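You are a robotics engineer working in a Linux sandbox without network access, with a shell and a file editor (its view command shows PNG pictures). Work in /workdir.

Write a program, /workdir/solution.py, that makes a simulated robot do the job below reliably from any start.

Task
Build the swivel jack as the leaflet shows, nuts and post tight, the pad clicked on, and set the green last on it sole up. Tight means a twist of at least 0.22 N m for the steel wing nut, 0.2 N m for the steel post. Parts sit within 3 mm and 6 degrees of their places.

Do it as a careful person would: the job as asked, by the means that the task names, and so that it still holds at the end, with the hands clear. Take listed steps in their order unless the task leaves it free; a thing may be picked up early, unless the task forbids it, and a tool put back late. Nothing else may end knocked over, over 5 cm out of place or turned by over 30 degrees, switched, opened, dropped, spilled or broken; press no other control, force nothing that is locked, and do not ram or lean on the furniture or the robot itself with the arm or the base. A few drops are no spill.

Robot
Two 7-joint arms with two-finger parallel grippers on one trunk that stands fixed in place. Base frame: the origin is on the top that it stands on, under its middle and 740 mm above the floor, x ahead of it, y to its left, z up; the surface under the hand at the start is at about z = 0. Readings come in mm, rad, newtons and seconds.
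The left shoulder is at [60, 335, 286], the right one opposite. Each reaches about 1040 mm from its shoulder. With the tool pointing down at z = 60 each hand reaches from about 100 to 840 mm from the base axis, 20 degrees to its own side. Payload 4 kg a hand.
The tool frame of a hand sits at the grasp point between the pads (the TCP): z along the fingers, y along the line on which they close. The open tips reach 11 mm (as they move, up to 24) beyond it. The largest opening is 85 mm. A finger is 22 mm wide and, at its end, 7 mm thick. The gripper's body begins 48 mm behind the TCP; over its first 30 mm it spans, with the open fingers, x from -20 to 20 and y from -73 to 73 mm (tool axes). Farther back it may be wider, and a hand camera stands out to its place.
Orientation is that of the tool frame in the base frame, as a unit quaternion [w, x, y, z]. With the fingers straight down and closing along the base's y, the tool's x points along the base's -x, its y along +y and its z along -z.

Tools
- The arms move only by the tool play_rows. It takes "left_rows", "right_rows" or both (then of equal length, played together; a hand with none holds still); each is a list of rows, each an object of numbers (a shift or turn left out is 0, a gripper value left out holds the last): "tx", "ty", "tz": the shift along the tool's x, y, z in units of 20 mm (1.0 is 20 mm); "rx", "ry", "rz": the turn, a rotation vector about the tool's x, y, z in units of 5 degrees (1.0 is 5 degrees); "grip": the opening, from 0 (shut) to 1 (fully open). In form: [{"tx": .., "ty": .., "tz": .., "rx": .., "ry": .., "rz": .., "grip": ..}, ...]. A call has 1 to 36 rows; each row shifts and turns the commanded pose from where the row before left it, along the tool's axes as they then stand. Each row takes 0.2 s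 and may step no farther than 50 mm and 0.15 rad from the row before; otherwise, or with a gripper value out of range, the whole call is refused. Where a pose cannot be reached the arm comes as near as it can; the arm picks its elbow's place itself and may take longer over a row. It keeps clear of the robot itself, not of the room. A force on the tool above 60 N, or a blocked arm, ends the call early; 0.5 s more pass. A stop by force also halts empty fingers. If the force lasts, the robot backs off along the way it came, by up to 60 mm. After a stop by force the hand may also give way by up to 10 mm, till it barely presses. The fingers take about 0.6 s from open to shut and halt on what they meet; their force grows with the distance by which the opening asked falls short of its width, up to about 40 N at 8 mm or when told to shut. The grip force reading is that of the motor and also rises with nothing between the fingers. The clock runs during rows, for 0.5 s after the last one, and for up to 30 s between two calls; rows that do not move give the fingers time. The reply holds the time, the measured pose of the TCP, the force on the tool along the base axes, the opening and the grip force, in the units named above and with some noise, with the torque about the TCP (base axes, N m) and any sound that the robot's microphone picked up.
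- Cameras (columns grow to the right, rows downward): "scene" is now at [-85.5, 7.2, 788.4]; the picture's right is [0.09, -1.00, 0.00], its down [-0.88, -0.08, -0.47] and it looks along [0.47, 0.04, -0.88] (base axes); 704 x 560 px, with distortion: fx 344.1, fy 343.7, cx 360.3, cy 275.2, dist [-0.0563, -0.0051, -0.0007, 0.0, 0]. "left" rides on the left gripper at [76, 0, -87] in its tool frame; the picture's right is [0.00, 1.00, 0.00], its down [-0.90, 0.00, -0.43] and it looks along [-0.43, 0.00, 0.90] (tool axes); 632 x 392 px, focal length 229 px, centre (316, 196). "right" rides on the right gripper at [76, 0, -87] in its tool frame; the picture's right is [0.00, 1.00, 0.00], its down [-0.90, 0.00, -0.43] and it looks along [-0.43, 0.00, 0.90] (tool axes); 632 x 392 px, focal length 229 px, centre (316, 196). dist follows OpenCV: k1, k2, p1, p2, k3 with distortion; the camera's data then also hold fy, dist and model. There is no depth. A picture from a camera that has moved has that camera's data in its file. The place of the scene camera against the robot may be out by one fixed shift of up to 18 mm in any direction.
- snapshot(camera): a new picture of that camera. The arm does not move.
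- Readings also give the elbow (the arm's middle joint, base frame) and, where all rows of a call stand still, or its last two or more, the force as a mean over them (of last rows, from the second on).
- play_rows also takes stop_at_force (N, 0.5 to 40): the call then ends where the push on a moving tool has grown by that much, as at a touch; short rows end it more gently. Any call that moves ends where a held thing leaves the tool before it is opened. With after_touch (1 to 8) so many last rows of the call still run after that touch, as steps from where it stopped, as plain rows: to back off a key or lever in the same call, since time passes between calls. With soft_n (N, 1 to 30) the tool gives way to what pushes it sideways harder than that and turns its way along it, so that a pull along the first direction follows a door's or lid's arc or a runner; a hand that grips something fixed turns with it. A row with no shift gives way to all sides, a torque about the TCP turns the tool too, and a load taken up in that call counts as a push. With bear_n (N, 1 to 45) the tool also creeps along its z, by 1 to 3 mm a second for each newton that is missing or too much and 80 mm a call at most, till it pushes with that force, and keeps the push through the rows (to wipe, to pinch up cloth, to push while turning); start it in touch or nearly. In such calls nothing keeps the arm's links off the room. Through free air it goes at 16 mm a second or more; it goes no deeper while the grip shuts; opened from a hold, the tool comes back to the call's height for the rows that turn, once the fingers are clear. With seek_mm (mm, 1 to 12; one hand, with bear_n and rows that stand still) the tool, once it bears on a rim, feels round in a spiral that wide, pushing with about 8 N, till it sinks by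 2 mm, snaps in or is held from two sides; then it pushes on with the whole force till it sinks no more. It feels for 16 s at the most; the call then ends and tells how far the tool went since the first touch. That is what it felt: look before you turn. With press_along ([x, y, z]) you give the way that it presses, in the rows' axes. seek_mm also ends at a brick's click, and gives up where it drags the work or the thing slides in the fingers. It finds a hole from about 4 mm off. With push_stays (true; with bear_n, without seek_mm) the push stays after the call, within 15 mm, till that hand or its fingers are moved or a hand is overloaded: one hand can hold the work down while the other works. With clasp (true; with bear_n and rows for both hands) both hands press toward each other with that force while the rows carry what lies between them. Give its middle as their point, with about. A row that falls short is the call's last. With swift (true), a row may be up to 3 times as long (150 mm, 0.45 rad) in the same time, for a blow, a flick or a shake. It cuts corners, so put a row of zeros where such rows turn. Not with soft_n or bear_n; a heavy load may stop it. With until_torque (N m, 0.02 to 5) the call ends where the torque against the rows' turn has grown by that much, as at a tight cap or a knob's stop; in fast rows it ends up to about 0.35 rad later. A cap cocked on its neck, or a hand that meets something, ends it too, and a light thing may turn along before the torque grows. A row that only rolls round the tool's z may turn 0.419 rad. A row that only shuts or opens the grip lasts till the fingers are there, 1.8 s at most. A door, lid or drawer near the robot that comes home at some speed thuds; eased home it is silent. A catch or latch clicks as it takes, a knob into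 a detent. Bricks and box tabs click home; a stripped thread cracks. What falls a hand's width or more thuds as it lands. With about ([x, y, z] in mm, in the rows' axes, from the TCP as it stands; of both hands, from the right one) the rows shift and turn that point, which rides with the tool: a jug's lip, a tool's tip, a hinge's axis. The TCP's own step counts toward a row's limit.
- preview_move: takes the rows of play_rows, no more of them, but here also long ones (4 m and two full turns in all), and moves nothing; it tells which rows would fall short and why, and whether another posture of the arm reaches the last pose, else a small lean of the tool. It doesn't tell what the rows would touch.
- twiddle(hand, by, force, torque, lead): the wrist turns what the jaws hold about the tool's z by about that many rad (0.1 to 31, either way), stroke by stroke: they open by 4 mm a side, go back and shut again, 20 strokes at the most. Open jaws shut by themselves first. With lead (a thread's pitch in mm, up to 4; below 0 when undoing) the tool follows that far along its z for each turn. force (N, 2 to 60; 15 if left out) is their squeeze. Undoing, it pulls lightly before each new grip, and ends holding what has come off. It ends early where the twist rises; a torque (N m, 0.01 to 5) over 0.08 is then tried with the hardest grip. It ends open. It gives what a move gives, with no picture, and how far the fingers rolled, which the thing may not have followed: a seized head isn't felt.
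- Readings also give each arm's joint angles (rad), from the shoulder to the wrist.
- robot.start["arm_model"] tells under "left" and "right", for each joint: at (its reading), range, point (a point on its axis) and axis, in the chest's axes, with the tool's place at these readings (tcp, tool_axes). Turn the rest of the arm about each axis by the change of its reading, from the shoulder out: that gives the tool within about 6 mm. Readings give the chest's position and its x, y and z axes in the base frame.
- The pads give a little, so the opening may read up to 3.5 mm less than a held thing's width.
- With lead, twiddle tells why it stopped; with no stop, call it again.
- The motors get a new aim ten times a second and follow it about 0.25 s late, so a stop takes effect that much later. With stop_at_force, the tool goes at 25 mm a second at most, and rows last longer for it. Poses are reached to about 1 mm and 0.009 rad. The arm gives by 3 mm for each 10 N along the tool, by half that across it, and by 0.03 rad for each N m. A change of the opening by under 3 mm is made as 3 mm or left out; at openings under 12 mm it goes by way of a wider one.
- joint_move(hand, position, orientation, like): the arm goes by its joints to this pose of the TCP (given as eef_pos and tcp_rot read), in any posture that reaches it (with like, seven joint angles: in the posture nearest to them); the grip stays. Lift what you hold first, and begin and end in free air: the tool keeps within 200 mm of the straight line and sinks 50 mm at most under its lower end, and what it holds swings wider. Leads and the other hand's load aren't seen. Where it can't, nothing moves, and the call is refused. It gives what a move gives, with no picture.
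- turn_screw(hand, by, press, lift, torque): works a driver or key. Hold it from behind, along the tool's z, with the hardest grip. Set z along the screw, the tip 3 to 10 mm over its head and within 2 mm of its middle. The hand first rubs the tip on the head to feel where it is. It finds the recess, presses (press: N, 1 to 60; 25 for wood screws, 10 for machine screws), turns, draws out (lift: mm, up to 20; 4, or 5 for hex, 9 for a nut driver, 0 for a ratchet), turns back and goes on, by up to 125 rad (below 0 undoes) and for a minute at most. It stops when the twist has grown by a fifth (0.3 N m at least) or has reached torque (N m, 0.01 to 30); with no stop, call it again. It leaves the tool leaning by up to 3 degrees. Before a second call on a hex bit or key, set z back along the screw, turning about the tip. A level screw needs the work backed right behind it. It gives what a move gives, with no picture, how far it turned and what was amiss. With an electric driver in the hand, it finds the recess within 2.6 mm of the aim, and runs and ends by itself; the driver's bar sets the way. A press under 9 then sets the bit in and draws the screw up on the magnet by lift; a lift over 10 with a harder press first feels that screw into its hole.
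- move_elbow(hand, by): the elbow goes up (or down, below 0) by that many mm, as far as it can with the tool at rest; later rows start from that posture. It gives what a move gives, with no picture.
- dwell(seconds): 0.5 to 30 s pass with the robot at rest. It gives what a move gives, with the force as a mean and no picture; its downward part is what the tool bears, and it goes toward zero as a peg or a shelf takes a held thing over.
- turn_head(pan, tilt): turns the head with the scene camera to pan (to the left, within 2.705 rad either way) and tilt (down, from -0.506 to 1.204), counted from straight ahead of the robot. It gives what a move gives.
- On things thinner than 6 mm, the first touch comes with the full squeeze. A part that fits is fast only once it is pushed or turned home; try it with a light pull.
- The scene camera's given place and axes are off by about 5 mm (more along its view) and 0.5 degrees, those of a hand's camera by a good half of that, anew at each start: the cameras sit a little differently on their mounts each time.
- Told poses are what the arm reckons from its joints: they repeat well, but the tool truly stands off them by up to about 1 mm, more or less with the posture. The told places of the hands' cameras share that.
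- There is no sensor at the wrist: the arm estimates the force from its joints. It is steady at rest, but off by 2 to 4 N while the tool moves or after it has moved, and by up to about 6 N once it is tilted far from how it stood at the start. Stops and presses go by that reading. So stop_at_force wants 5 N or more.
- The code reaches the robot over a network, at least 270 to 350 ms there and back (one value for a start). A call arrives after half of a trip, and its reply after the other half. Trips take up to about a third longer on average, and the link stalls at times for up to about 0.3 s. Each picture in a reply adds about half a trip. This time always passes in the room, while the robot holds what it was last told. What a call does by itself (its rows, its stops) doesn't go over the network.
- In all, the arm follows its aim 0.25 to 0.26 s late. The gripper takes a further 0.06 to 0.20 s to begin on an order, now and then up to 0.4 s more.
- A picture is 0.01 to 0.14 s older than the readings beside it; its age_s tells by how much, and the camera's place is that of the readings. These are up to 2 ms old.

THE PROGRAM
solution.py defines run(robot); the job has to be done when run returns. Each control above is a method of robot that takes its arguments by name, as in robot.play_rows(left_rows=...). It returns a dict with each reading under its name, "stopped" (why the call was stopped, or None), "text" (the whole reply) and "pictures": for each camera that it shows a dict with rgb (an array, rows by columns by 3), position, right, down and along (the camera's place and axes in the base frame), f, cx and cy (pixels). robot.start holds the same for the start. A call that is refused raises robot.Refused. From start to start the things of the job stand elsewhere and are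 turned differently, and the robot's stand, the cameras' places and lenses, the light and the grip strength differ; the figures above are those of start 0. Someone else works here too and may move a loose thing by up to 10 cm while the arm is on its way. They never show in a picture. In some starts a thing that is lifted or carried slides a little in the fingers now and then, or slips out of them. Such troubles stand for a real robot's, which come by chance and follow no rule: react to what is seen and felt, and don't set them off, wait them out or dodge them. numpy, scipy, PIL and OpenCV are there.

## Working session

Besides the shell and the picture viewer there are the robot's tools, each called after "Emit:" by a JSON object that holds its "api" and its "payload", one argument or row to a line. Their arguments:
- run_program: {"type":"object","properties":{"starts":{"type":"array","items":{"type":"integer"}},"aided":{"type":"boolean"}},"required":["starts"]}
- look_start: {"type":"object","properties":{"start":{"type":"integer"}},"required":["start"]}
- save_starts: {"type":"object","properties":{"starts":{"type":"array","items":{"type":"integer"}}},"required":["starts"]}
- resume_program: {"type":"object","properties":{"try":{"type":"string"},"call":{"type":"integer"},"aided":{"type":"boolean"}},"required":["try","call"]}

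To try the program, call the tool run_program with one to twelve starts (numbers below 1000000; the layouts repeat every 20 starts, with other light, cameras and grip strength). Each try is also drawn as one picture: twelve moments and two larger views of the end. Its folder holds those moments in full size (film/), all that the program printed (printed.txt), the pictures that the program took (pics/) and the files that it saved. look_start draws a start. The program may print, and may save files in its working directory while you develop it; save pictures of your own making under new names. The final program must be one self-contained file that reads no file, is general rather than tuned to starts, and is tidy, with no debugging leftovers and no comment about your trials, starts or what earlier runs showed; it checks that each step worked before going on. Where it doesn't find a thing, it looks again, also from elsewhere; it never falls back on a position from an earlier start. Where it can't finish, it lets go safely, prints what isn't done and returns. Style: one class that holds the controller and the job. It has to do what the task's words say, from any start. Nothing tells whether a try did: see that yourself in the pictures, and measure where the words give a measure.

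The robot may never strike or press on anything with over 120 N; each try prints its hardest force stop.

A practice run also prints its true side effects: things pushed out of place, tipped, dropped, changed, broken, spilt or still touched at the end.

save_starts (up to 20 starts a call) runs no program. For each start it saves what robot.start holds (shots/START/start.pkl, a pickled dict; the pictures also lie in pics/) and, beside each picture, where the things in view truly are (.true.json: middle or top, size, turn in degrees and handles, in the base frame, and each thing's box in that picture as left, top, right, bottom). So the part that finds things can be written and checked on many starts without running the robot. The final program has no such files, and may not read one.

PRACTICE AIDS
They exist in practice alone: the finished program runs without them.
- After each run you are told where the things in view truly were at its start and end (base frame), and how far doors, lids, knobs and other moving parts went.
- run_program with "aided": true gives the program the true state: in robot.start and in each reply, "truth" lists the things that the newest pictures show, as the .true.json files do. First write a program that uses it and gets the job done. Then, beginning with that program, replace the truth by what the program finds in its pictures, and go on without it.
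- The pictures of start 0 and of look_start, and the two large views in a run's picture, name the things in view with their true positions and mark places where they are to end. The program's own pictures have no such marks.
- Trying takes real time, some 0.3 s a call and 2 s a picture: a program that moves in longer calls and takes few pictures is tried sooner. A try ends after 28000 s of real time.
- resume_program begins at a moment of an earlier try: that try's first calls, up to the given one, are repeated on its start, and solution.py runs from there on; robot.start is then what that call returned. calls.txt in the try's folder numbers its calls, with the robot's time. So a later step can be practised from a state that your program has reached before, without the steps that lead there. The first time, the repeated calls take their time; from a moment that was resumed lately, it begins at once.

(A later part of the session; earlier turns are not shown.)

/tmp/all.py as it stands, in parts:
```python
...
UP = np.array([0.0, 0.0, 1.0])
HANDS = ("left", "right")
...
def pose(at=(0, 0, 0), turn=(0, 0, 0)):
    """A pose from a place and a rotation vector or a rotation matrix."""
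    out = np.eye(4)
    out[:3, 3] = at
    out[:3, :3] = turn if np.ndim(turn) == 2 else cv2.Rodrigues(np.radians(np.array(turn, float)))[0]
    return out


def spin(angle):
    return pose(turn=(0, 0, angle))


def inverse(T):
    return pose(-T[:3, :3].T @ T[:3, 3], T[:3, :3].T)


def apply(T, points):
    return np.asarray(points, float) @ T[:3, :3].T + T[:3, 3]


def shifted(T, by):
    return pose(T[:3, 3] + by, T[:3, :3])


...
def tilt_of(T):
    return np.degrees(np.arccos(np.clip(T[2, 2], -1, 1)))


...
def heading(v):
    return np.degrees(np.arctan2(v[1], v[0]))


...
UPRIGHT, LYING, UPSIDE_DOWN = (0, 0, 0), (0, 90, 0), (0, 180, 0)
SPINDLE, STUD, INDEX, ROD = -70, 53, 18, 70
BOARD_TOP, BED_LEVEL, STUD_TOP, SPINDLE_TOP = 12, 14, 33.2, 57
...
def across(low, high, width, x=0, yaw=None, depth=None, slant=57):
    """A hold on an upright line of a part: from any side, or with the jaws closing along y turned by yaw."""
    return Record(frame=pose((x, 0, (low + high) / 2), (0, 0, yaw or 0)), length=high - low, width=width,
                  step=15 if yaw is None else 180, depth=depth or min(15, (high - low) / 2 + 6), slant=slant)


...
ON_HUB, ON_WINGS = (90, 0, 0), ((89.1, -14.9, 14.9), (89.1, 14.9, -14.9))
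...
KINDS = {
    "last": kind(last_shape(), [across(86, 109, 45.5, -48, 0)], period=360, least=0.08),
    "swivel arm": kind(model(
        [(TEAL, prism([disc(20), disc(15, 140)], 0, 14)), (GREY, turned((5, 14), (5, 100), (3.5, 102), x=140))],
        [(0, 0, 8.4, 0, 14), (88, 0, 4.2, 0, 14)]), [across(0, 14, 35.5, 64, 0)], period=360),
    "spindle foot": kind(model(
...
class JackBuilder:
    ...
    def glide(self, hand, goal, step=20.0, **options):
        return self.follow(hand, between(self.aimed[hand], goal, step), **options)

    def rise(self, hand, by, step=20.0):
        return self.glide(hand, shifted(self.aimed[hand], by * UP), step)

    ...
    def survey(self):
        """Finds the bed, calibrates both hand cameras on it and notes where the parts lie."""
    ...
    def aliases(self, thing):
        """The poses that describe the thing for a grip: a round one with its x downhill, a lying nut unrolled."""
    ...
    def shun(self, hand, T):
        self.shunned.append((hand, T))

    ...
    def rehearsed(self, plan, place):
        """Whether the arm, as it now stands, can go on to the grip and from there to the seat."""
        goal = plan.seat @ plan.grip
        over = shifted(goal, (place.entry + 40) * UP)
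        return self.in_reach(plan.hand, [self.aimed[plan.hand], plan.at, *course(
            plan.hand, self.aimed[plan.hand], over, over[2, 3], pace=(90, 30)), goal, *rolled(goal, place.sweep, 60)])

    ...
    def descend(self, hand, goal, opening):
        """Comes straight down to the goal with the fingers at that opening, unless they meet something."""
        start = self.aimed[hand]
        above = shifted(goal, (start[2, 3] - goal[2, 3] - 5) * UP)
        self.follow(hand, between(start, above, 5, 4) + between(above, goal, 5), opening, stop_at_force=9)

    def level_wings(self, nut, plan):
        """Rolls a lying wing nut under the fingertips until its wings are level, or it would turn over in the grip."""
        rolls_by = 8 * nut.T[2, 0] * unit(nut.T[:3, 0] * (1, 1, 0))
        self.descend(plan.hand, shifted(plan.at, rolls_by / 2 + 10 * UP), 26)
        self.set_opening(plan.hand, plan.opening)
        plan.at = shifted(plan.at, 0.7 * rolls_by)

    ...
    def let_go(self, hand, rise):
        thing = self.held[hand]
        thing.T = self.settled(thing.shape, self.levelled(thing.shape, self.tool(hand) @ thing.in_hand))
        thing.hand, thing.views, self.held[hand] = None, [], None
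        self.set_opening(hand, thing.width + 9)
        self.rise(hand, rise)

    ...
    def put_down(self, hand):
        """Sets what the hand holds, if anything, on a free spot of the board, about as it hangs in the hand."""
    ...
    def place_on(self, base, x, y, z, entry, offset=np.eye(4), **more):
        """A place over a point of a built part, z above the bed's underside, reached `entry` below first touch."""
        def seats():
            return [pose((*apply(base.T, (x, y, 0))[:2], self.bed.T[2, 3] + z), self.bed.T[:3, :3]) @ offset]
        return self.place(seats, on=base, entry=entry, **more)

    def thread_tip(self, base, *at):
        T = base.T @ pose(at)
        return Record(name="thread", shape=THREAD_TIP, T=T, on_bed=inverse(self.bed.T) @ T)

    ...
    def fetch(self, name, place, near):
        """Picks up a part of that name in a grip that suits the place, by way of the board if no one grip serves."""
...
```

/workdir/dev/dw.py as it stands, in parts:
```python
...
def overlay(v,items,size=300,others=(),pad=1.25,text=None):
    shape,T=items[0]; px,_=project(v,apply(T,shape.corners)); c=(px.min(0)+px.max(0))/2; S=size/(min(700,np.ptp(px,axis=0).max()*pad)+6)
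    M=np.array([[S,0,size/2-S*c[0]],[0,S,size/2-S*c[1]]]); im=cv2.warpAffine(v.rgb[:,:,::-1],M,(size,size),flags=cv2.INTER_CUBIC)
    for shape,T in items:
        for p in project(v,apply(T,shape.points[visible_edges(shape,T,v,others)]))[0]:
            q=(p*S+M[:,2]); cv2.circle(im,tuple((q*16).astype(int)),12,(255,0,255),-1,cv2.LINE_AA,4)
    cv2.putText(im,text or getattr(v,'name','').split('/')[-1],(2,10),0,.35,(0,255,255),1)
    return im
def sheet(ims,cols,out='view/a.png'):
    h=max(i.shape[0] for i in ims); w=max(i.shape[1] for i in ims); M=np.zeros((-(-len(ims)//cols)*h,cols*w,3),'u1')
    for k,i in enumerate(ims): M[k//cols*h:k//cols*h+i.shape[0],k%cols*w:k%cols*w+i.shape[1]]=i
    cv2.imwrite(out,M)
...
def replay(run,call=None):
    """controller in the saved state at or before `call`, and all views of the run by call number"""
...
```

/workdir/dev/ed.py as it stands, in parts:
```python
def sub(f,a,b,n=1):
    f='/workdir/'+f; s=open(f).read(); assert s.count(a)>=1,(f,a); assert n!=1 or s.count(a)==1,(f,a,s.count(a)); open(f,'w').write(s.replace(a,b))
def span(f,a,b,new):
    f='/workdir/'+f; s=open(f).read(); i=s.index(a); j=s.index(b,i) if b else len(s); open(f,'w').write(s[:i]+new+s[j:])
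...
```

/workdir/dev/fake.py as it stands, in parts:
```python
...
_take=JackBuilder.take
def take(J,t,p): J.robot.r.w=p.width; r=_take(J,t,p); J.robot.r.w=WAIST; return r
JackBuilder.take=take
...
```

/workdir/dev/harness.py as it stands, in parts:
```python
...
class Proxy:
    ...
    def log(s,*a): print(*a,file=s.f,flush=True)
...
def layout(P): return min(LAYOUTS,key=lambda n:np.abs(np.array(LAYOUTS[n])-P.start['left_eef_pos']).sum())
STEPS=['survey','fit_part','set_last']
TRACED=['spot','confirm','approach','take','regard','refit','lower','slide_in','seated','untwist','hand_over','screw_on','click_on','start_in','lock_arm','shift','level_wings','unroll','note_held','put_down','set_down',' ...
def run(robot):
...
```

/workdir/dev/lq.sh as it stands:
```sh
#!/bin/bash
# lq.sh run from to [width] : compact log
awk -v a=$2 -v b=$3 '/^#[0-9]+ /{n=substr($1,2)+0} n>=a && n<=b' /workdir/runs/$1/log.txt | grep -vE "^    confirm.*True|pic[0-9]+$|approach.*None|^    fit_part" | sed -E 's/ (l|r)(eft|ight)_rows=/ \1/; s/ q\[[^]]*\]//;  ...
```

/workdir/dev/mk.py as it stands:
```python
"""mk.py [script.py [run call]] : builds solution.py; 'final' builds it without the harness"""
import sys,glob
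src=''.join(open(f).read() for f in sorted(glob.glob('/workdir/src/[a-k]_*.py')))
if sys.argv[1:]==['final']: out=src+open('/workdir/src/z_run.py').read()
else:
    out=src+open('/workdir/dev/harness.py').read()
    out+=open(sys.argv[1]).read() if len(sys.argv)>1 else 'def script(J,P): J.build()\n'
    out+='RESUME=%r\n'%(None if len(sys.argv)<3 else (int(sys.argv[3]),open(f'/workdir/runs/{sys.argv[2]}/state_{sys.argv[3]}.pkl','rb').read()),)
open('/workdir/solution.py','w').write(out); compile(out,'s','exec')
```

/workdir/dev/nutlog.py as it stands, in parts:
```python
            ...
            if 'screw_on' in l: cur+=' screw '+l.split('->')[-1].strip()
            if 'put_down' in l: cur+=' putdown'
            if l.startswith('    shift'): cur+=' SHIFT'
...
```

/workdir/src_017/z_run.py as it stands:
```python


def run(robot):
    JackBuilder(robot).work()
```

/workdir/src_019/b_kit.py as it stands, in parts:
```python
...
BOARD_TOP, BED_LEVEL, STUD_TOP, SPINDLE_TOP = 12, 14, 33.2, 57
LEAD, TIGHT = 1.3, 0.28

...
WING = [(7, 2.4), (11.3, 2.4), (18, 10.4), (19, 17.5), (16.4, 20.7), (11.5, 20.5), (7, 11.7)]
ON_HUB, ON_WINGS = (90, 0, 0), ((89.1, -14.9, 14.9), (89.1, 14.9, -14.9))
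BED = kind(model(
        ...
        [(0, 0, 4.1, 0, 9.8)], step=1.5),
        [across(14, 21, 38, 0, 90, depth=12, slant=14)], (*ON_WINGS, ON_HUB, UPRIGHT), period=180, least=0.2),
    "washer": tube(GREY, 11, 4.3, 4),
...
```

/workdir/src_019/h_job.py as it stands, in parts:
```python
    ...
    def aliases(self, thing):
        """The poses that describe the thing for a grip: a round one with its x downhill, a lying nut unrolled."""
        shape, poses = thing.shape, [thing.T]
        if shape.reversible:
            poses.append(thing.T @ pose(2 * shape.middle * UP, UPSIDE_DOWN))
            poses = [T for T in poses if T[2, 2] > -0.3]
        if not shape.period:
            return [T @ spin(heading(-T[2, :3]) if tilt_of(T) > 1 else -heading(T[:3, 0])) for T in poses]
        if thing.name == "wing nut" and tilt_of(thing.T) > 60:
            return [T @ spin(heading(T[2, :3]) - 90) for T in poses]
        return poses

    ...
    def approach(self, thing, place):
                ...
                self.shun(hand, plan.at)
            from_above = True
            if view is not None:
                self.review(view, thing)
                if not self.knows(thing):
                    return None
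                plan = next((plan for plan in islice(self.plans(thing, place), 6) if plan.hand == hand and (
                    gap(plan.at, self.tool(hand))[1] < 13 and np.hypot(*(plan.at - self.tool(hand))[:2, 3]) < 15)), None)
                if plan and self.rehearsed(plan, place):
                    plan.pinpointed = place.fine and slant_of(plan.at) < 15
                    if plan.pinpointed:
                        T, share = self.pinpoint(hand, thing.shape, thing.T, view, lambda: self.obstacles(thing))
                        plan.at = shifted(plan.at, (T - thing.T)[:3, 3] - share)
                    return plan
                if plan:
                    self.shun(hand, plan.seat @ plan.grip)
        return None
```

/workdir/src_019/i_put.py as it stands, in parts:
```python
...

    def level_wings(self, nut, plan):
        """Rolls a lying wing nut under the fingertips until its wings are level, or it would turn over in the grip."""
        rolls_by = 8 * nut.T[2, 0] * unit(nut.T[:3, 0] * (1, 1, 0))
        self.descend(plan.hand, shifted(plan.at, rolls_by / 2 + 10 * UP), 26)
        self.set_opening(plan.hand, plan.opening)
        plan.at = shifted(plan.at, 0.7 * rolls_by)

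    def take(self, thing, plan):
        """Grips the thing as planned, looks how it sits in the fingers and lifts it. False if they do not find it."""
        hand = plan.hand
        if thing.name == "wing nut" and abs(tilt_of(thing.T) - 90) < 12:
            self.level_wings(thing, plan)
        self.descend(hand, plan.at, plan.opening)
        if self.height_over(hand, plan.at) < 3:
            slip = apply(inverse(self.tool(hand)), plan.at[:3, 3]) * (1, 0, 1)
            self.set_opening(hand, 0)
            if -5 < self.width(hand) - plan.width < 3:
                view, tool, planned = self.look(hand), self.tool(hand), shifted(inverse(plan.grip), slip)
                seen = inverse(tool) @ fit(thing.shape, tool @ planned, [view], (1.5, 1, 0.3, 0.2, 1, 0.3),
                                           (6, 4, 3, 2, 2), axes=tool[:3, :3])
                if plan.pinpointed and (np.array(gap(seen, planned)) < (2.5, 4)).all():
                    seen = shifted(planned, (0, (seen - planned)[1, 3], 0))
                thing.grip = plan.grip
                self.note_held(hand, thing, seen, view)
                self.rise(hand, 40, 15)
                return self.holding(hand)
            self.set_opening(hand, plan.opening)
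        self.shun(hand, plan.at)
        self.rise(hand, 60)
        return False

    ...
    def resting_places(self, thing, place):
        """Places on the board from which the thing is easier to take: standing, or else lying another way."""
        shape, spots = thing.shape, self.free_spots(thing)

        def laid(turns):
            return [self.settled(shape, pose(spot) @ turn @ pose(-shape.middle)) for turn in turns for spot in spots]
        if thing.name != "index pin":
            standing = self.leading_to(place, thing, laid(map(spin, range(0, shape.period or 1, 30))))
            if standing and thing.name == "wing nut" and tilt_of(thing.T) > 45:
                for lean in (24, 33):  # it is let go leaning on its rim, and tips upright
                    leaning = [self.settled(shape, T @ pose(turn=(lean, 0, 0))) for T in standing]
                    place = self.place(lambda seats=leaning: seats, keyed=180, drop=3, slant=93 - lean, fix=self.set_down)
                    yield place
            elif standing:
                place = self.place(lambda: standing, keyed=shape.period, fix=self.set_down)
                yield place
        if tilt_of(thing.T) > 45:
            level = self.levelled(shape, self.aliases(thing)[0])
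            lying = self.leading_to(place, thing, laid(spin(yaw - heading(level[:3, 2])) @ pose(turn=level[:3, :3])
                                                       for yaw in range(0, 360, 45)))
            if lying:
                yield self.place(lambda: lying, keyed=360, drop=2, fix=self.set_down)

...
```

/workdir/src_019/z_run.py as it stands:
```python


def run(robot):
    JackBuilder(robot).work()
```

```bash
cd /workdir; cat dev/ed.py; cat dev/s_full.py; python3 - <<'E'
exec(open('/workdir/dev/ed.py').read())
sub(K,'''ON_HUB, ON_WINGS = (90, 0, 0), ((89.1, -14.9, 14.9), (89.1, 14.9, -14.9))''','''ON_HUB, ON_BOTH_WINGS, ON_ONE_WING = (90, 0, 0), (121, 0, 0), ((89.1, -14.9, 14.9), (89.1, 14.9, -14.9))''')
sub(K,'''[across(14, 21, 38, 0, 90, depth=12, slant=14)], (*ON_WINGS, ON_HUB, UPRIGHT), period=180, least=0.2),''','''[across(14, 21, 38, 0, 90, depth=12, slant=35)], (*ON_ONE_WING, ON_HUB, ON_BOTH_WINGS, UPRIGHT),
        period=180, least=0.2),''')
span(I,'    def level_wings','    def take','''    def press_wings(self, nut, plan):
        """Tips a wing nut from its hub, on which it would roll over in the grip, onto both of its wings."""
        self.descend(plan.hand, shifted(plan.at, 5 * UP), 26)
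        self.rise(plan.hand, 40, 10)
        nut.T, nut.views = self.aliases(nut)[0], []

''')
sub(I,'''        if thing.name == "wing nut" and abs(tilt_of(thing.T) - 90) < 12:
            self.level_wings(thing, plan)
''','')
sub(H,'''a lying nut unrolled."""''','''a lying nut on both wings."""''')
sub(H,'''            return [T @ spin(heading(T[2, :3]) - 90) for T in poses]
''','''            T, rim = thing.T, pose((0, -8.2, 9.8))
            T = shifted(T, 8 * T[2, 0] * T[:3, 0] * (1, 1, 0)) @ spin(heading(T[2, :3]) - 90)
            return [T @ rim @ pose(turn=(max(0, 119 - tilt_of(T)), 0, 0)) @ inverse(rim)]
''')
sub(H,'''                if plan and self.rehearsed(plan, place):
''','''                if plan and thing.name == "wing nut" and 60 < tilt_of(thing.T) < 110:
                    self.press_wings(thing, plan)
                elif plan and self.rehearsed(plan, place):
''')
sub(H,'''                if plan:
                    self.shun(hand, plan.seat @ plan.grip)''','''                elif plan:
                    self.shun(hand, plan.seat @ plan.grip)''')
sub(I,'''                for lean in (24, 33):  # it is let go leaning on its rim, and tips upright''','''                for lean in STAND_LEANS:  # it is let go leaning on its rim, and tips upright''')
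sub(I,'''drop=3, slant=93 - lean, fix''','''drop=3, slant=67, fix''')
sub(K,'''LEAD, TIGHT =''','''STAND_LEANS = [24, 36]
LEAD, TIGHT =''')
E
sed -i "s/'level_wings'/'press_wings'/" dev/harness.py; grep -n "rolls_by\|level_wings" src/*; sed -n 1,60p dev/fake.py
```

```text
def sub(f,a,b,n=1):
    f='/workdir/'+f; s=open(f).read(); assert s.count(a)>=1,(f,a); assert n!=1 or s.count(a)==1,(f,a,s.count(a)); open(f,'w').write(s.replace(a,b))
def span(f,a,b,new):
    f='/workdir/'+f; s=open(f).read(); i=s.index(a); j=s.index(b,i) if b else len(s); open(f,'w').write(s[:i]+new+s[j:])
A,K,C,D,E,G,H,I,B=('src/'+n+'.py' for n in 'a_geo b_kit c_vis d_find e_arm g_class h_job i_put k_build'.split())
def script(J,P):
    P.log("layout",layout(P)); build=J.build
    def traced():
        try: build()
        except Exception: P.log(traceback.format_exc()); raise
    J.build=traced; J.work()
import sys,os,pickle,glob
os.makedirs('/tmp/fk',exist_ok=True); os.chdir('/tmp/fk')
exec(compile(open('/workdir/solution.py').read(),'/workdir/solution.py','exec'))
class Fake:
    class Refused(Exception): pass
    def __init__(s,n):
        s.start=pickle.load(open(f'/workdir/shots/{n}/start.pkl','rb')); s.r={k:v for k,v in s.start.items() if k!='pictures'}; s.r['text']=''; s.r['stopped']=None
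        s.T={h:pose(s.r[h+'_eef_pos'],Rotation.from_quat(np.roll(s.r[h+'_tcp_rot'],-1)).as_matrix()) for h in HANDS}
    def out(s):
        for h in HANDS: s.r[h+'_eef_pos']=s.T[h][:3,3].round(1).tolist(); s.r[h+'_tcp_rot']=np.roll(Rotation.from_matrix(s.T[h][:3,:3]).as_quat(),1).tolist()
        return dict(s.r)
    def play_rows(s,**k):
        for h in HANDS:
            for r in k.get(h+'_rows',()):
                d=np.array([r.get(a,0) for a in ('tx','ty','tz','rx','ry','rz')]); assert np.linalg.norm(d[:3])<=2.5 and (np.linalg.norm(d[3:])<=1.718 or abs(d[5])<4.8 and np.abs(d[3:5]).max()<1e-3),d
                s.T[h]=s.T[h]@pose(d[:3]*20,d[3:]*5); s.r['time_s']+=.2
                if 'grip' in r: s.r[h+'_gripper_width']=r['grip']*85 or (JJ.held[h].width if JJ.held[h] else s.w)
        s.r['time_s']+=.85; o=s.out(); o['heard']='snap' if k.get('bear_n')==28 else None; o['stopped']='the torque grew' if k.get('until_torque')==.4 else None
        return o
    def preview_move(s,**k): return dict(text='every row is in reach')
    def snapshot(s,camera): return dict(pictures=s.start['pictures'],text='')
    def joint_move(s,hand,position,orientation,like): s.T[hand]=pose(position,Rotation.from_quat(np.roll(orientation,-1)).as_matrix()); return s.out()
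    def __getattr__(s,n): return lambda **k: s.out()
fit=lambda shape,T,*a,**k:T
edge_support=lambda *a,**k:.5
def survey(J):
    global JJ; JJ=J; restore(J,pickle.load(open(STATE.replace('N',str(N)),'rb'))); print('missing',J.missing())
_loose=JackBuilder.loose
def loose(J,name,near=None):
    if not any(t.name==name and not t.built for t in J.things):
        c=[t for t in TRUTH(N) if NAMES.get(t["name"])==name]; sh=KINDS[name]; print("adding",name)
        p=c[0]["centre"] if c else (330,-200,0); J.things.append(Record(name=name,shape=sh,T=J.settled(sh,pose(p,LYING if c and c[0]["tilt"]>80 else (0,0,0))@pose(-sh.middle)),score=.3,hand=None,built=False,views=[]))
    return _loose(J,name,near)
JackBuilder.loose=loose
import json
exec([l for l in open("/workdir/dev/dw.py") if l.startswith("NAMES")][0])
TRUTH=lambda n:[x for f in glob.glob(f"/workdir/shots/{n}/pics/*.true.json") for x in json.load(open(f))["things"]]
JackBuilder.survey=survey; JackBuilder.review=lambda *a:None
_take=JackBuilder.take
def take(J,t,p): J.robot.r.w=p.width; r=_take(J,t,p); J.robot.r.w=WAIST; return r
JackBuilder.take=take
_go=JackBuilder.go
def go(J,hand,goal,then=(),opening=None):
    r=_go(J,hand,goal,then,opening)
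    if not r and os.environ.get('DBG'):
        a=J.aimed[hand]; print('NO ROUTE',hand,rv(a),rv(goal),'ends',J.room(hand,a,30),J.room(hand,goal,30),strain_at(hand,goal))
        for h in (0,max(a[2,3],goal[2,3])+70,max(a[2,3],goal[2,3])+180):
            print('  ',round(h),[(round(float(strain_at(hand,T)),1),round(J.room(hand,T,21))) for T in course(hand,a,goal,h,0)])
    return r
JackBuilder.go=go
STATE=sys.argv[1]
JackBuilder.likeness=lambda *a:.5; JackBuilder.holds_fast=lambda *a:True; JackBuilder.twist=lambda *a:.4; JackBuilder.raise_elbow=lambda *a:False; JackBuilder.untwist=lambda *a:False; JackBuilder.refit=lambda J,v,t:setattr(t,'T',J.bed.T@t.on_bed) if t is not J.bed else None
for n in map(int,sys.argv[2:]): N=n; print('layout',n); run(Fake(n)); os.system(f'cp log.txt log{n}.txt; grep -E "FAILED|Error|^end|untwist|shun|put_down|nudge|take.*False" log.txt')
```

```bash
cd /workdir; cat > dev/s_nut.py <<'E'
def script(J,P):
    P.log("layout",layout(P)); J.survey()
    stud=J.thread_tip(J.bed,SPINDLE,-STUD,STUD_TOP); place=J.place_on(stud,0,0,24,9,slant=1,sweep=180,drop=7.5,fix=J.screw_on)
    for k in range(2):
        STAND_LEANS[:]=[24,36] if (k+layout(P))%2 else [36]
        if STAND_LEANS==[36]: KINDS['wing nut'].holds[0].slant=24
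        else: KINDS['wing nut'].holds[0].slant=35
        try:
            t,plan=J.fetch('wing nut',place,None); J.glide(plan.hand,plan.at,8); J.let_go(plan.hand,60); t.built=True; t.on_bed=inverse(J.bed.T)@t.T
        except RuntimeError as e: P.log('FAILED',e); print(e); break
    for h in HANDS: J.put_down(h)
E
python3 dev/mk.py dev/s_nut.py; sed -i "s/if 'put_down' in l: cur+=' putdown'/if 'put_down' in l: cur+=' putdown'\n        if 'press_wings' in l: print((cur+'\\\\n' if cur else '')+f'#{n} press z{P[2]:.1f} [{tr(n,P,False)}] -> [{tr(n,P)}]'); cur=None\n        if cur and isn:/" dev/nutlog.py; tail -12 dev/nutlog.py
```

```text
            cur=f"#{n} {re.search('plan (.)',l)[1]} {re.search(r'lean.*open..',l)[0]} z{p[2]:.1f} [{tr(n,p,False)}]"; isn=True
        elif 'approach <' in l and '<plan' in l: isn=False
        if cur and isn:
            if 'held wing nut' in l: cur+=f" held {re.search(r' w[0-9.]+',l)[0]} turn{l.split('turn')[1]} [{tr(n,p)}]"
            if 'take <wing' in l and 'False' in l: cur+=' TAKEFAIL'
            if 'set_down' in l: cur+=f" set z{P[2]:.1f} -> [{tr(n,P)}]"
            if 'screw_on' in l: cur+=' screw '+l.split('->')[-1].strip()
            if 'put_down' in l: cur+=' putdown'
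        if 'press_wings' in l: print((cur+'\n' if cur else '')+f'#{n} press z{P[2]:.1f} [{tr(n,P,False)}] -> [{tr(n,P)}]'); cur=None
        if cur and isn:
            if l.startswith('    shift'): cur+=' SHIFT'
    if cur: print(cur)
```

Emit:
{"api": "run_program", "payload": {
  "starts": [30,31,33,36,37,38],
  "aided": true
}}

```text
start 30: the program ran to its end; ended at 516 s after 277 calls; force stops 0; side effects: none; picture: runs/020_start30/film.png
truly, at the start (base frame, mm): spindle foot middle [431.0, 462.0, 40.0], turned -90.0 degrees; index block middle [248.0, 503.0, 25.0], turned -90.0 degrees; brass bearing ring middle [193.0, -171.0, 16.0], turned -75.0 degrees; swivel arm middle [439.0, 288.0, 63.0], turned -91.0 degrees; black collar middle [325.0, -38.0, 16.0], turned 13.0 degrees; brass last pin middle [438.0, 23.0, 33.0], turned -90.0 degrees; red index pin middle [368.0, 89.0, 21.0], turned 104.0 degrees; long toe sleeve middle [397.0, -90.0, 41.0], turned -79.0 degrees; yellow spacer middle [341.0, -132.0, 17.0], turned -156.0 degrees; yellow spacer middle [112.0, 64.0, 5.0], turned -44.0 degrees; toe saddle middle [397.0, -193.0, 23.0], turned 38.0 degrees; green last middle [441.0, 604.0, 66.0], turned 24.0 degrees; steel wing nut middle [149.0, -28.0, 9.0], turned -108.0 degrees; steel wing nut middle [147.0, -78.0, 9.0], turned 35.0 degrees; steel post middle [251.0, 13.0, 26.0], turned 83.0 degrees; rubber toe pad middle [494.0, -94.0, 12.0], turned 116.0 degrees
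truly, at the end (base frame, mm): spindle foot middle [431.0, 462.0, 40.0], turned -89.0 degrees; steel washer middle [223.0, 585.0, 22.0], turned -90.0 degrees; steel washer middle [273.0, 585.0, 22.0], turned -90.0 degrees; index block middle [248.0, 503.0, 25.0], turned -90.0 degrees; brass bearing ring middle [193.0, -171.0, 16.0], turned -75.0 degrees; swivel arm middle [439.0, 289.0, 63.0], turned -91.0 degrees; black collar middle [325.0, -38.0, 16.0], turned 13.0 degrees; brass last pin middle [438.0, 23.0, 33.0], turned -90.0 degrees; red index pin middle [368.0, 91.0, 21.0], turned 104.0 degrees; long toe sleeve middle [397.0, -90.0, 41.0], turned -79.0 degrees; yellow spacer middle [341.0, -132.0, 17.0], turned -156.0 degrees; yellow spacer middle [112.0, 64.0, 5.0], turned -44.0 degrees; toe saddle middle [397.0, -193.0, 23.0], turned 38.0 degrees; green last middle [441.0, 604.0, 66.0], turned 24.0 degrees; steel wing nut middle [233.0, -88.0, 23.0], turned 122.0 degrees; steel wing nut middle [327.0, 35.0, 23.0], turned 2.0 degrees

start 31: the program ran to its end; ended at 293 s after 146 calls; force stops 0; side effects: none; picture: runs/020_start31/film.png
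truly, at the start (base frame, mm): spindle foot middle [253.0, 408.0, 40.0], turned -90.0 degrees; steel washer middle [273.0, 585.0, 22.0], turned -90.0 degrees; brass bearing ring middle [207.0, -194.0, 16.0], turned 108.0 degrees; swivel arm middle [421.0, 135.0, 63.0], turned 107.0 degrees; black collar middle [252.0, -128.0, 16.0], turned -101.0 degrees; brass last pin middle [438.0, 23.0, 33.0], turned -90.0 degrees; red index pin middle [454.0, -164.0, 21.0], turned -12.0 degrees; long toe sleeve middle [402.0, -6.0, 41.0], turned -30.0 degrees; yellow spacer middle [303.0, -77.0, 17.0], turned 126.0 degrees; yellow spacer middle [169.0, -22.0, 17.0], turned -103.0 degrees; toe saddle middle [439.0, -229.0, 16.0], turned 125.0 degrees; green last middle [474.0, 531.0, 66.0], turned 2.0 degrees; steel wing nut middle [210.0, 35.0, 21.0], turned 135.0 degrees; steel wing nut middle [239.0, -13.0, 21.0], turned 2.0 degrees; steel post middle [146.0, 41.0, 14.0], turned 146.0 degrees; rubber toe pad middle [391.0, -107.0, 18.0], turned -176.0 degrees
truly, at the end (base frame, mm): spindle foot middle [253.0, 408.0, 40.0], turned -90.0 degrees; steel washer middle [273.0, 585.0, 22.0], turned -90.0 degrees; brass bearing ring middle [207.0, -194.0, 16.0], turned 108.0 degrees; swivel arm middle [421.0, 135.0, 63.0], turned 107.0 degrees; black collar middle [252.0, -128.0, 16.0], turned -101.0 degrees; brass last pin middle [438.0, 23.0, 33.0], turned -90.0 degrees; red index pin middle [452.0, -164.0, 21.0], turned -12.0 degrees; long toe sleeve middle [402.0, -6.0, 41.0], turned -30.0 degrees; yellow spacer middle [303.0, -77.0, 17.0], turned 126.0 degrees; yellow spacer middle [169.0, -22.0, 17.0], turned -103.0 degrees; toe saddle middle [439.0, -229.0, 16.0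], turned 125.0 degrees; green last middle [474.0, 531.0, 66.0], turned 2.0 degrees; steel wing nut middle [273.0, 3.0, 20.0], turned 136.0 degrees; steel wing nut middle [237.0, -56.0, 23.0], turned -61.0 degrees; steel post middle [146.0, 41.0, 14.0], turned 146.0 degrees; rubber toe pad middle [391.0, -107.0, 18.0], turned -176.0 degrees
the wing nut could not be picked up

start 33: the program ran to its end; ended at 495 s after 186 calls; force stops 0; side effects: none; picture: runs/020_start33/film.png
truly, at the start (base frame, mm): spindle foot middle [303.0, 308.0, 40.0], turned -90.0 degrees; steel washer middle [273.0, 485.0, 22.0], turned -90.0 degrees; steel washer middle [323.0, 485.0, 22.0], turned -90.0 degrees; index block middle [298.0, 403.0, 25.0], turned -90.0 degrees; brass bearing ring middle [91.0, -181.0, 4.0], turned -179.0 degrees; swivel arm middle [448.0, 115.0, 63.0], turned -90.0 degrees; black collar middle [362.0, -181.0, 16.0], turned 13.0 degrees; brass last pin middle [488.0, -77.0, 33.0], turned -90.0 degrees; red index pin middle [494.0, 200.0, 21.0], turned -3.0 degrees; long toe sleeve middle [452.0, -244.0, 41.0], turned -137.0 degrees; yellow spacer middle [161.0, -38.0, 5.0], turned -74.0 degrees; yellow spacer middle [291.0, -163.0, 17.0], turned -27.0 degrees; toe saddle middle [403.0, -272.0, 23.0], turned -90.0 degrees; green last middle [478.0, 417.0, 66.0], turned -94.0 degrees; steel wing nut middle [229.0, -131.0, 21.0], turned -98.0 degrees; steel wing nut middle [179.0, -100.0, 9.0], turned -99.0 degrees
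truly, at the end (base frame, mm): spindle foot middle [303.0, 308.0, 40.0], turned -90.0 degrees; steel washer middle [273.0, 485.0, 22.0], turned -90.0 degrees; steel washer middle [323.0, 485.0, 22.0], turned -90.0 degrees; index block middle [298.0, 403.0, 25.0], turned -90.0 degrees; brass bearing ring middle [91.0, -181.0, 4.0], turned -179.0 degrees; swivel arm middle [448.0, 115.0, 63.0], turned -90.0 degrees; black collar middle [362.0, -181.0, 16.0], turned 13.0 degrees; brass last pin middle [488.0, -77.0, 33.0], turned -90.0 degrees; red index pin middle [492.0, 200.0, 21.0], turned -3.0 degrees; long toe sleeve middle [452.0, -244.0, 41.0], turned -137.0 degrees; yellow spacer middle [161.0, -38.0, 5.0], turned -74.0 degrees; yellow spacer middle [291.0, -163.0, 17.0], turned -27.0 degrees; toe saddle middle [403.0, -272.0, 23.0], turned -90.0 degrees; green last middle [478.0, 417.0, 66.0], turned -94.0 degrees; steel wing nut middle [226.0, -133.0, 23.0], turned 93.0 degrees; steel wing nut middle [341.0, -96.0, 20.0], turned 80.0 degrees
the wing nut could not be picked up

start 36: the program ran to its end; ended at 374 s after 144 calls; force stops 0; side effects: none; picture: runs/020_start36/film.png
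truly, at the start (base frame, mm): spindle foot middle [303.0, 208.0, 40.0], turned -90.0 degrees; steel washer middle [273.0, 385.0, 22.0], turned -90.0 degrees; steel washer middle [323.0, 385.0, 22.0], turned -90.0 degrees; index block middle [240.0, 304.0, 25.0], turned 104.0 degrees; brass bearing ring middle [254.0, -392.0, 16.0], turned -118.0 degrees; swivel arm middle [477.0, -42.0, 63.0], turned -89.0 degrees; black collar middle [268.0, -216.0, 16.0], turned 105.0 degrees; brass last pin middle [488.0, -177.0, 33.0], turned -90.0 degrees; red index pin middle [420.0, -76.0, 21.0], turned -60.0 degrees; long toe sleeve middle [522.0, -271.0, 41.0], turned 90.0 degrees; yellow spacer middle [256.0, -159.0, 17.0], turned -165.0 degrees; yellow spacer middle [41.0, -96.0, 5.0], turned -56.0 degrees; toe saddle middle [462.0, -342.0, 23.0], turned 18.0 degrees; green last middle [478.0, 383.0, 66.0], turned 66.0 degrees; steel wing nut middle [185.0, -146.0, 9.0], turned -128.0 degrees; steel wing nut middle [339.0, -272.0, 21.0], turned 10.0 degrees
truly, at the end (base frame, mm): spindle foot middle [303.0, 208.0, 40.0], turned -90.0 degrees; steel washer middle [273.0, 385.0, 22.0], turned -90.0 degrees; steel washer middle [323.0, 385.0, 22.0], turned -90.0 degrees; index block middle [240.0, 304.0, 25.0], turned 104.0 degrees; brass bearing ring middle [254.0, -392.0, 16.0], turned -118.0 degrees; swivel arm middle [477.0, -42.0, 63.0], turned -89.0 degrees; black collar middle [268.0, -216.0, 16.0], turned 105.0 degrees; brass last pin middle [488.0, -177.0, 33.0], turned -90.0 degrees; red index pin middle [419.0, -75.0, 21.0], turned -60.0 degrees; long toe sleeve middle [522.0, -271.0, 41.0], turned 90.0 degrees; yellow spacer middle [256.0, -159.0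, 17.0], turned -165.0 degrees; yellow spacer middle [41.0, -96.0, 5.0], turned -56.0 degrees; toe saddle middle [462.0, -342.0, 23.0], turned 18.0 degrees; green last middle [478.0, 383.0, 66.0], turned 66.0 degrees; steel wing nut middle [465.0, 133.0, 20.0], turned -148.0 degrees; steel wing nut middle [336.0, -272.0, 20.0], turned 9.0 degrees
the wing nut could not be picked up

start 37: the program ran to its end; ended at 269 s after 136 calls; force stops 0; side effects: none; picture: runs/020_start37/film.png
truly, at the start (base frame, mm): spindle foot middle [303.0, 358.0, 40.0], turned -90.0 degrees; steel washer middle [273.0, 535.0, 22.0], turned -90.0 degrees; steel washer middle [323.0, 535.0, 22.0], turned -90.0 degrees; index block middle [203.0, 487.0, 22.0], turned -43.0 degrees; brass bearing ring middle [91.0, -185.0, 4.0], turned 41.0 degrees; swivel arm middle [448.0, 165.0, 63.0], turned -90.0 degrees; black collar middle [338.0, -87.0, 16.0], turned 33.0 degrees; brass last pin middle [488.0, -27.0, 33.0], turned -90.0 degrees; red index pin middle [442.0, 0.0, 21.0], turned -105.0 degrees; long toe sleeve middle [400.0, 83.0, 41.0], turned -77.0 degrees; yellow spacer middle [187.0, -15.0, 5.0], turned -63.0 degrees; yellow spacer middle [125.0, -38.0, 5.0], turned 117.0 degrees; toe saddle middle [409.0, -163.0, 23.0], turned -134.0 degrees; green last middle [559.0, 498.0, 63.0], turned -46.0 degrees; steel wing nut middle [199.0, 84.0, 9.0], turned 69.0 degrees; steel wing nut middle [272.0, -75.0, 21.0], turned 156.0 degrees
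truly, at the end (base frame, mm): spindle foot middle [303.0, 358.0, 40.0], turned -90.0 degrees; steel washer middle [273.0, 535.0, 22.0], turned -90.0 degrees; steel washer middle [323.0, 535.0, 22.0], turned -90.0 degrees; index block middle [203.0, 487.0, 22.0], turned -43.0 degrees; brass bearing ring middle [91.0, -185.0, 4.0], turned 41.0 degrees; swivel arm middle [448.0, 165.0, 63.0], turned -90.0 degrees; black collar middle [338.0, -87.0, 16.0], turned 33.0 degrees; long toe sleeve middle [400.0, 83.0, 41.0], turned -77.0 degrees; yellow spacer middle [187.0, -15.0, 5.0], turned -63.0 degrees; yellow spacer middle [125.0, -38.0, 5.0], turned 117.0 degrees; toe saddle middle [409.0, -163.0, 23.0], turned -134.0 degrees; green last middle [559.0, 498.0, 63.0], turned -46.0 degrees; steel wing nut middle [255.0, -47.0, 23.0], turned 119.0 degrees; steel wing nut middle [402.0, -77.0, 23.0], turned 119.0 degrees; steel post middle [366.0, 6.0, 26.0], turned 105.0 degrees; rubber toe pad middle [398.0, -229.0, 18.0], turned 66.0 degrees

start 38: the program ran to its end; ended at 430 s after 179 calls; force stops 0; side effects: none; picture: runs/020_start38/film.png
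truly, at the start (base frame, mm): spindle foot middle [303.0, 308.0, 40.0], turned -90.0 degrees; steel washer middle [273.0, 485.0, 22.0], turned -90.0 degrees; steel washer middle [323.0, 485.0, 22.0], turned -90.0 degrees; index block middle [347.0, 426.0, 25.0], turned -91.0 degrees; brass bearing ring middle [239.0, -245.0, 16.0], turned -56.0 degrees; swivel arm middle [451.0, 139.0, 63.0], turned 125.0 degrees; black collar middle [322.0, -163.0, 16.0], turned -81.0 degrees; brass last pin middle [488.0, -77.0, 33.0], turned -90.0 degrees; red index pin middle [457.0, -158.0, 21.0], turned -94.0 degrees; long toe sleeve middle [445.0, -196.0, 41.0], turned 93.0 degrees; yellow spacer middle [146.0, -162.0, 5.0], turned -150.0 degrees; yellow spacer middle [174.0, 32.0, 5.0], turned -141.0 degrees; toe saddle middle [491.0, -238.0, 23.0], turned -174.0 degrees; green last middle [459.0, 377.0, 66.0], turned -90.0 degrees; steel wing nut middle [198.0, -66.0, 9.0], turned 91.0 degrees; steel wing nut middle [384.0, -257.0, 20.0], turned 98.0 degrees
truly, at the end (base frame, mm): spindle foot middle [303.0, 308.0, 40.0], turned -90.0 degrees; steel washer middle [273.0, 485.0, 22.0], turned -90.0 degrees; steel washer middle [323.0, 485.0, 22.0], turned -90.0 degrees; index block middle [347.0, 426.0, 25.0], turned -91.0 degrees; brass bearing ring middle [239.0, -245.0, 16.0], turned -56.0 degrees; swivel arm middle [451.0, 139.0, 63.0], turned 125.0 degrees; black collar middle [322.0, -163.0, 16.0], turned -81.0 degrees; brass last pin middle [488.0, -77.0, 33.0], turned -90.0 degrees; red index pin middle [457.0, -158.0, 21.0], turned -94.0 degrees; long toe sleeve middle [445.0, -196.0, 41.0], turned 93.0 degrees; yellow spacer middle [146.0, -162.0, 5.0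], turned -150.0 degrees; yellow spacer middle [174.0, 32.0, 5.0], turned -141.0 degrees; toe saddle middle [491.0, -238.0, 23.0], turned -174.0 degrees; green last middle [459.0, 377.0, 66.0], turned -90.0 degrees; steel wing nut middle [374.0, -96.0, 23.0], turned 62.0 degrees; steel wing nut middle [255.0, -97.0, 20.0], turned 102.0 degrees
the wing nut could not be picked up
```

```bash
cd /workdir; python3 dev/nutlog.py 020 | cut -c1-150
```

```text
== 020_start30
#39 press z75.6 [z9 t90 y-108] -> [z8 t90 y-107]
#44 press z76.0 [z8 t90 y-107] -> [z8 t90 y-106]
#49 press z76.0 [z8 t90 y-106] -> [z8 t90 y-105]
#54 press z76.4 [z8 t90 y-105] -> [z8 t90 y-104]
#59 press z75.7 [z8 t90 y-104] -> [z8 t90 y-103]
#64 press z76.1 [z8 t90 y-103] -> [z8 t90 y-102]
#93 press z83.8 [z20 t90 y14] -> [z19 t121 y15]
#102 l lean90 slant31 open56 z38.0 [z19 t121 y15] held  w37.9 turn 2.0 [z19 t120 y14] set z34.3 -> [z23 t0 y2]
#118 r lean0 slant0 open56 z40.1 [z23 t0 y2] held  w37.7 turn -0.4 [z23 t0 y2]
#131 press z75.4 [z8 t90 y-102] -> [z8 t90 y-99]
#136 press z76.2 [z8 t90 y-99] -> [z8 t90 y-101]
#141 press z76.0 [z8 t90 y-101] -> [z8 t90 y-103]
#146 press z76.2 [z8 t90 y-103] -> [z8 t90 y-104]
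#151 press z76.1 [z8 t90 y-104] -> [z8 t90 y-105]
#156 press z76.1 [z8 t90 y-105] -> [z8 t90 y-104]
#161 press z70.1 [z8 t90 y-104] -> [z8 t90 y-108]
#166 press z76.2 [z8 t90 y-108] -> [z9 t90 y-110]
#174 press z75.9 [z9 t90 y-110] -> [z9 t90 y-110]
#179 press z76.4 [z9 t90 y-110] -> [z9 t90 y-110]
#184 press z76.3 [z9 t90 y-110] -> [z9 t90 y-109]
#189 press z75.9 [z9 t90 y-109] -> [z9 t90 y-109]
#194 press z75.5 [z9 t90 y-109] -> [z9 t90 y-109]
#199 press z76.1 [z9 t90 y-109] -> [z9 t90 y-109]
#204 press z75.8 [z9 t90 y-109] -> [z9 t90 y-109]
#209 press z75.4 [z9 t90 y-109] -> [z9 t92 y-110]
#234 press z82.8 [z20 t90 y-110] -> [z20 t90 y-105]
#249 press z83.4 [z20 t90 y-105] -> [z19 t121 y-102]
#252 l lean102 slant19 open56 z37.9 [z19 t121 y-102] held  w37.9 turn 0.6 [z19 t120 y-102] set z32.0 -> [z23 t0 y122]
#269 r lean0 slant0 open56 z40.1 [z23 t0 y122] held  w37.7 turn -1.1 [z23 t0 y122]
== 020_start31
#42 press z83.8 [z21 t90 y2] -> [z19 t121 y1]
#45 l lean90 slant31 open56 z38.3 [z19 t121 y1] held  w38.0 turn 2.0 [z19 t120 y1] set z35.1 -> [z23 t0 y-61] held  w20.5 turn 0.3 [z23 t0 y-61] putdo
== 020_start33
#47 press z83.2 [z21 t90 y-98] -> [z19 t123 y-98]
#53 l lean102 slant19 open56 z38.1 [z19 t123 y-98] held  w37.9 turn -1.1 [z19 t123 y-98] set z31.4 -> [z23 t0 y93]
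#67 l lean0 slant0 open56 z40.3 [z23 t0 y93] held  w37.9 turn -0.3 [z23 t0 y93] held  w20.4 turn 4.5 [z23 t0 y93] putdown SHIFT held  w20.8 turn -1.3 
== 020_start36
#45 press z71.5 [z9 t90 y-128] -> [?]
== 020_start37
#43 press z82.8 [z21 t90 y156] -> [z19 t121 y156]
#52 l lean90 slant31 open56 z38.2 [z19 t121 y156] held  w38.0 turn 1.2 [z19 t120 y156] set z35.1 -> [z23 t0 y119]
#71 r lean0 slant0 open56 z40.3 [z23 t0 y119] held  w37.6 turn -0.1 [z23 t0 y119] held  w33.2 turn -3.9 [z23 t0 y119] putdown SHIFT
#109 press z82.3 [z20 t90 y62] -> [z19 t121 y62]
#112 l lean102 slant19 open56 z38.2 [z19 t121 y62] held  w38.0 turn 1.3 [z19 t120 y62] set z31.3 -> [z23 t0 y119]
#128 r lean0 slant0 open56 z40.3 [z23 t0 y119] held  w37.6 turn -0.6 [z23 t0 y119]
== 020_start38
#47 press z71.3 [z9 t90 y91] -> [z7 t121 y91]
#50 l lean90 slant31 open56 z26.2 [z7 t121 y91] held  w37.9 turn 0.1 [z7 t120 y91] set z35.6 -> [z23 t0 y61]
#64 l lean0 slant0 open56 z40.3 [z23 t0 y61] held  w37.7 turn -0.2 [z23 t0 y61] held  w20.9 turn -8.0 [z23 t0 y62] putdown SHIFT held  w20.4 turn 0.3 
```

```bash
cd /workdir; dev/lq.sh 020_start30 34 45 220; echo; grep -E "approach|shift|spot|FAILED|confirm <wing" runs/020_start31/log.txt | cut -c1-200 | sed -n 2,30p
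```

```text
 spot -> None <swivel arm [440.9 355.6 11.7 -0. -0.1 -91.1] s0.49> <spindle foot [432.6 461. 11.7 90.4] s0.39> <saddle [397. -193.3 11.8 0.3] s0.35> <index pin [342.9 80.7 20.9 -11.6 89.5 11.6] s0.52> <pad [493.8 -94.1 -
 survey -> None 
===== survey done at call 34 t 53.4
#36 t74 l17 p[140.9,-26.3,91.4] F[1.2,0.1,1.2] Mz0.0 w85.3 
#38 t79 l14 sf=9 p[142.1,-26.2,36.1] F[1.0,-1.5,1.3] Mz-0.32 w26.0 r14 FORCE
#39 t80 l4 p[142.7,-26.6,75.6] F[-1.3,-0.2,0.3] Mz0.01 w26.0 
 press_wings <wing nut [154.1 -30.7 12. 77.1 -106.1 -62.5] s0.49> <plan left c1.5 at[141.7 -26.7 25.5] lean130 slant11 open56> -> None 
#41 t82 l1 p[141.8,-26.9,90.6] F[2.1,1.3,0.2] Mz0.01 w85.3 
#43 t87 l14 sf=9 p[142.0,-28.6,35.9] F[-0.2,-0.4,1.1] Mz0.01 w26.5 r14 FORCE
#44 t88 l4 p[142.5,-28.7,76.0] F[0.6,-0.6,-0.7] Mz-0.09 w26.5 
 press_wings <wing nut [154.2 -32.4 12. 77.6 -105.5 -62.2] s0.44> <plan left c1.5 at[141.9 -28.5 25.5] lean130 slant11 open56> -> None 

    approach <wing nut [238.3  -3.   20.3  90.    1.3   1.3] s0.40> . -> None 
    approach <wing nut [238.3  -3.   20.3  90.    1.3   1.3] s0.40> . -> None 
    confirm <wing nut [202.7  27.7  20.3  42.4 100.3 100.3] s0.38> . -> True by [-0.2  0.3 -0. ]
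    confirm <wing nut [238.3  -2.9  20.3  90.    1.3   1.3] s0.49> . -> True by [ 0.   0.2 -0. ]
    confirm <wing nut [202.6  27.8  20.3  42.2 100.5 100.5] s0.40> . -> True by [-0.1  0.1  0. ]
    confirm <wing nut [238.3  -2.8  20.3  90.    1.4   1.4] s0.40> . -> True by [-0.   0.1  0. ]
    confirm <wing nut [202.6  27.8  20.3  42.2 100.5 100.5] s0.40> . -> False by [0. 0. 0.]
    confirm <wing nut [238.6  -7.7  24.3 121.    1.2   0.7] s0.44> . -> True by [0.2 0.2 0.2]
    approach <wing nut [238.6  -7.7  24.3 121.    1.2   0.7] s0.44> . -> <plan left c6.2 at[239.  -23.9  38.3] lean90 slant31 open56> 
    confirm <wing nut [200.6  30.1  20.3  22.9 101.3  88.3] s0.30> . -> True by [-2.   2.3 -0. ]
    confirm <wing nut [237.  -55.8  12.1   0.    0.  118.5] s0.37> . -> True by [6.4 4.4 0. ]
    confirm <wing nut [201.   29.9  20.3  23.  101.3  88.3] s0.30> . -> True by [ 0.4 -0.3  0. ]
    confirm <wing nut [237.2 -56.   12.1   0.    0.  118.5] s0.36> . -> True by [ 0.2 -0.2 -0. ]
    approach <wing nut [237.2 -56.   12.1   0.    0.  118.5] s0.36> . -> None 
    approach <wing nut [201.   29.9  20.3  23.  101.3  88.3] s0.30> . -> None 
    shift <wing nut [258.3  -5.4  20.3  22.9 101.3  88.3] s0.30> -> None 
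    spot  -> None <wing nut [236.7 -55.7  12.1  -0.    0.  118.8] s0.40> <wing nut [258.9  -5.4  20.3  21.9 101.9  89.2] s0.30>
    approach <wing nut [236.7 -55.7  12.1  -0.    0.  118.8] s0.40> . -> None 
    approach <wing nut [258.9  -5.4  20.3  21.9 101.9  89.2] s0.30> . -> None 
    shift <wing nut [258.4  -4.8  20.3  21.9 101.9  89.2] s0.30> -> None 
    spot  -> None <wing nut [237.1 -55.7  12.1   0.    0.  118.5] s0.41> <wing nut [258.4  -4.6  20.3  40.8 101.7 101.7] s0.33>
    approach <wing nut [237.1 -55.7  12.1   0.    0.  118.5] s0.41> . -> None 
    approach <wing nut [258.4  -4.6  20.3  40.8 101.7 101.7] s0.33> . -> None 
    shift <wing nut [258.   -5.3  20.3  40.8 101.7 101.7] s0.33> -> None 
    spot  -> None <wing nut [236.8 -55.8  12.1   0.    0.  118.4] s0.40> <wing nut [259.1  -5.5  20.3  22.2 101.7  88.9] s0.33>
    approach <wing nut [236.8 -55.8  12.1   0.    0.  118.4] s0.40> . -> None 
    approach <wing nut [259.1  -5.5  20.3  22.2 101.7  88.9] s0.33> . -> None 
    shift <wing nut [258.1  -4.6  20.3  22.2 101.7  88.9] s0.33> -> None 
    spot  -> None <wing nut [236.9 -55.8  12.1   0.    0.  118.3] s0.39> <wing nut [258.9  -4.3  20.3  22.6 101.5  88.6] s0.30>
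```

```bash
cd /workdir; cat > /tmp/t.py <<'E'
exec(open('/workdir/dev/dw.py').read())
J,V=replay('020_start30',34); sh=KINDS['wing nut']
ks=[k for k in V if 35<k<60][:3]; print(ks)
T=pose((154.1,-30.7,12.),(77.1,-106.1,-62.5))
ims=[overlay(V[k],[(sh,T)],300,pad=2.2) for k in ks[:2]]
print([t for t in V[ks[0]].reading['truth'] if 'nut' in t['name']], apply(T,sh.middle), J.fixtures[1][1][:3,3])
J,V=replay('020_start36',34); ks=[k for k in V if 34<k<60]; print(ks)
for k in ks[:6]: print(k,[(t['centre'],t['yaw'],t['tilt']) for t in V[k].reading['truth'] if 'nut' in t['name']])
sheet(ims,2)
E
python3 /tmp/t.py; dev/lq.sh 020_start36 34 56 220
```

```text
[37, 42, 47]
[{'name': 'steel wing nut', 'centre': [149.0, -28.0, 9.0], 'size': [38.0, 17.0, 21.0], 'yaw': -108.0, 'tilt': 90, 'foot_top_z': [0.0, 17.0]}, {'name': 'steel wing nut', 'centre': [147.0, -78.0, 9.0], 'size': [38.0, 17.0, 21.0], 'yaw': 35.0, 'tilt': 90, 'foot_top_z': [0.0, 17.0]}] [145.5 -27.9   7. ] [251.  212.3  11.8]
[36, 39, 43, 48, 53]
36 [([185.0, -146.0, 9.0], -128.0, 90), ([339.0, -272.0, 21.0], 10.0, 90)]
39 [([185.0, -146.0, 9.0], -128.0, 90), ([339.0, -272.0, 21.0], 10.0, 90)]
43 [([185.0, -146.0, 9.0], -128.0, 90), ([339.0, -272.0, 21.0], 10.0, 90)]
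48 [([161.0, -76.0, 8.0], -147.0, 90), ([339.0, -272.0, 21.0], 10.0, 90)]
53 [([161.0, -76.0, 8.0], -152.0, 90), ([339.0, -272.0, 21.0], 10.0, 90)]
#35 t68 l11 p[319.6,13.1,184.7] F[-2.6,2.0,0.6] Mz-0.04 w85.1 
#38 t72 l11 p[295.4,-54.0,154.7] F[-2.6,-0.4,2.1] Mz0.02 w85.1 
 spot -> None <swivel arm [476.5 25.8 11.9 -89.2] s0.54> <spindle foot [303. 208.4 11.9 89.9] s0.44> <saddle [462.1 -342.6 11.9 -0.1] s0.36> <index pin [442.9 -63.6 20.9 110.7 29.2 -110.7] s0.54> <pad [526.2 -332.9 11.9 
 survey -> None 
===== survey done at call 39 t 72.0
#41 t93 l36 p[197.6,-126.2,102.1] F[-0.6,1.2,1.6] Mz0.05 w85.1 
#42 t96 l7 p[178.1,-140.6,91.4] F[-1.3,1.5,-0.1] Mz0.01 w85.1 
#44 t100 l14 sf=9 p[179.3,-141.4,31.3] F[-1.8,1.8,1.7] Mz0.08 w25.9 
#45 t102 l4 p[179.2,-140.8,71.5] F[-1.3,1.9,-1.1] Mz-0.05 w25.9 
 press_wings <wing nut [189.6 -148.7 12. 60.4 -122. -71.9] s0.45> <plan left c7.1 at[179.1 -140.7 26. ] lean102 slant17 open56> -> None 
#47 t104 l1 p[179.1,-141.5,91.4] F[-1.3,1.4,0.1] Mz-0.14 w85.1 
 confirm <wing nut [189.6 -148.7 12. 60.4 -122. -71.9] s0.45> . -> False by [0. 0. 0.]
 spot -> None <wing nut [167.8 -84. 8.2 14.5 -105.6 -95.1] s0.29>
 shun left [162.2 -75. 25.8 173.9 46.6 -0. ] -> None 
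#50 t134 l34 p[162.2,-75.0,76.3] F[-0.8,0.0,1.0] Mz0.01 w32.3 
#51 t138 l12 sf=9 p[162.6,-75.9,27.2] F[-1.7,1.2,0.7] Mz0.11 w32.3 
#52 t139 l1 p[162.5,-75.9,27.1] F[-1.9,1.0,0.8] Mz0.1 w20.8 
 held wing nut w20.8 in_hand [-0.2 -0.7 18.9] seems [-1.8 0.7 2.1] turn -2.8
#54 t141 l4 p[162.6,-75.6,66.7] F[-0.5,0.7,-1.3] Mz-0.08 w20.8 
#56 t144 l11 p[466.4,132.5,64.8] F[-1.3,0.9,0.6] Mz0.07 w20.8 
```

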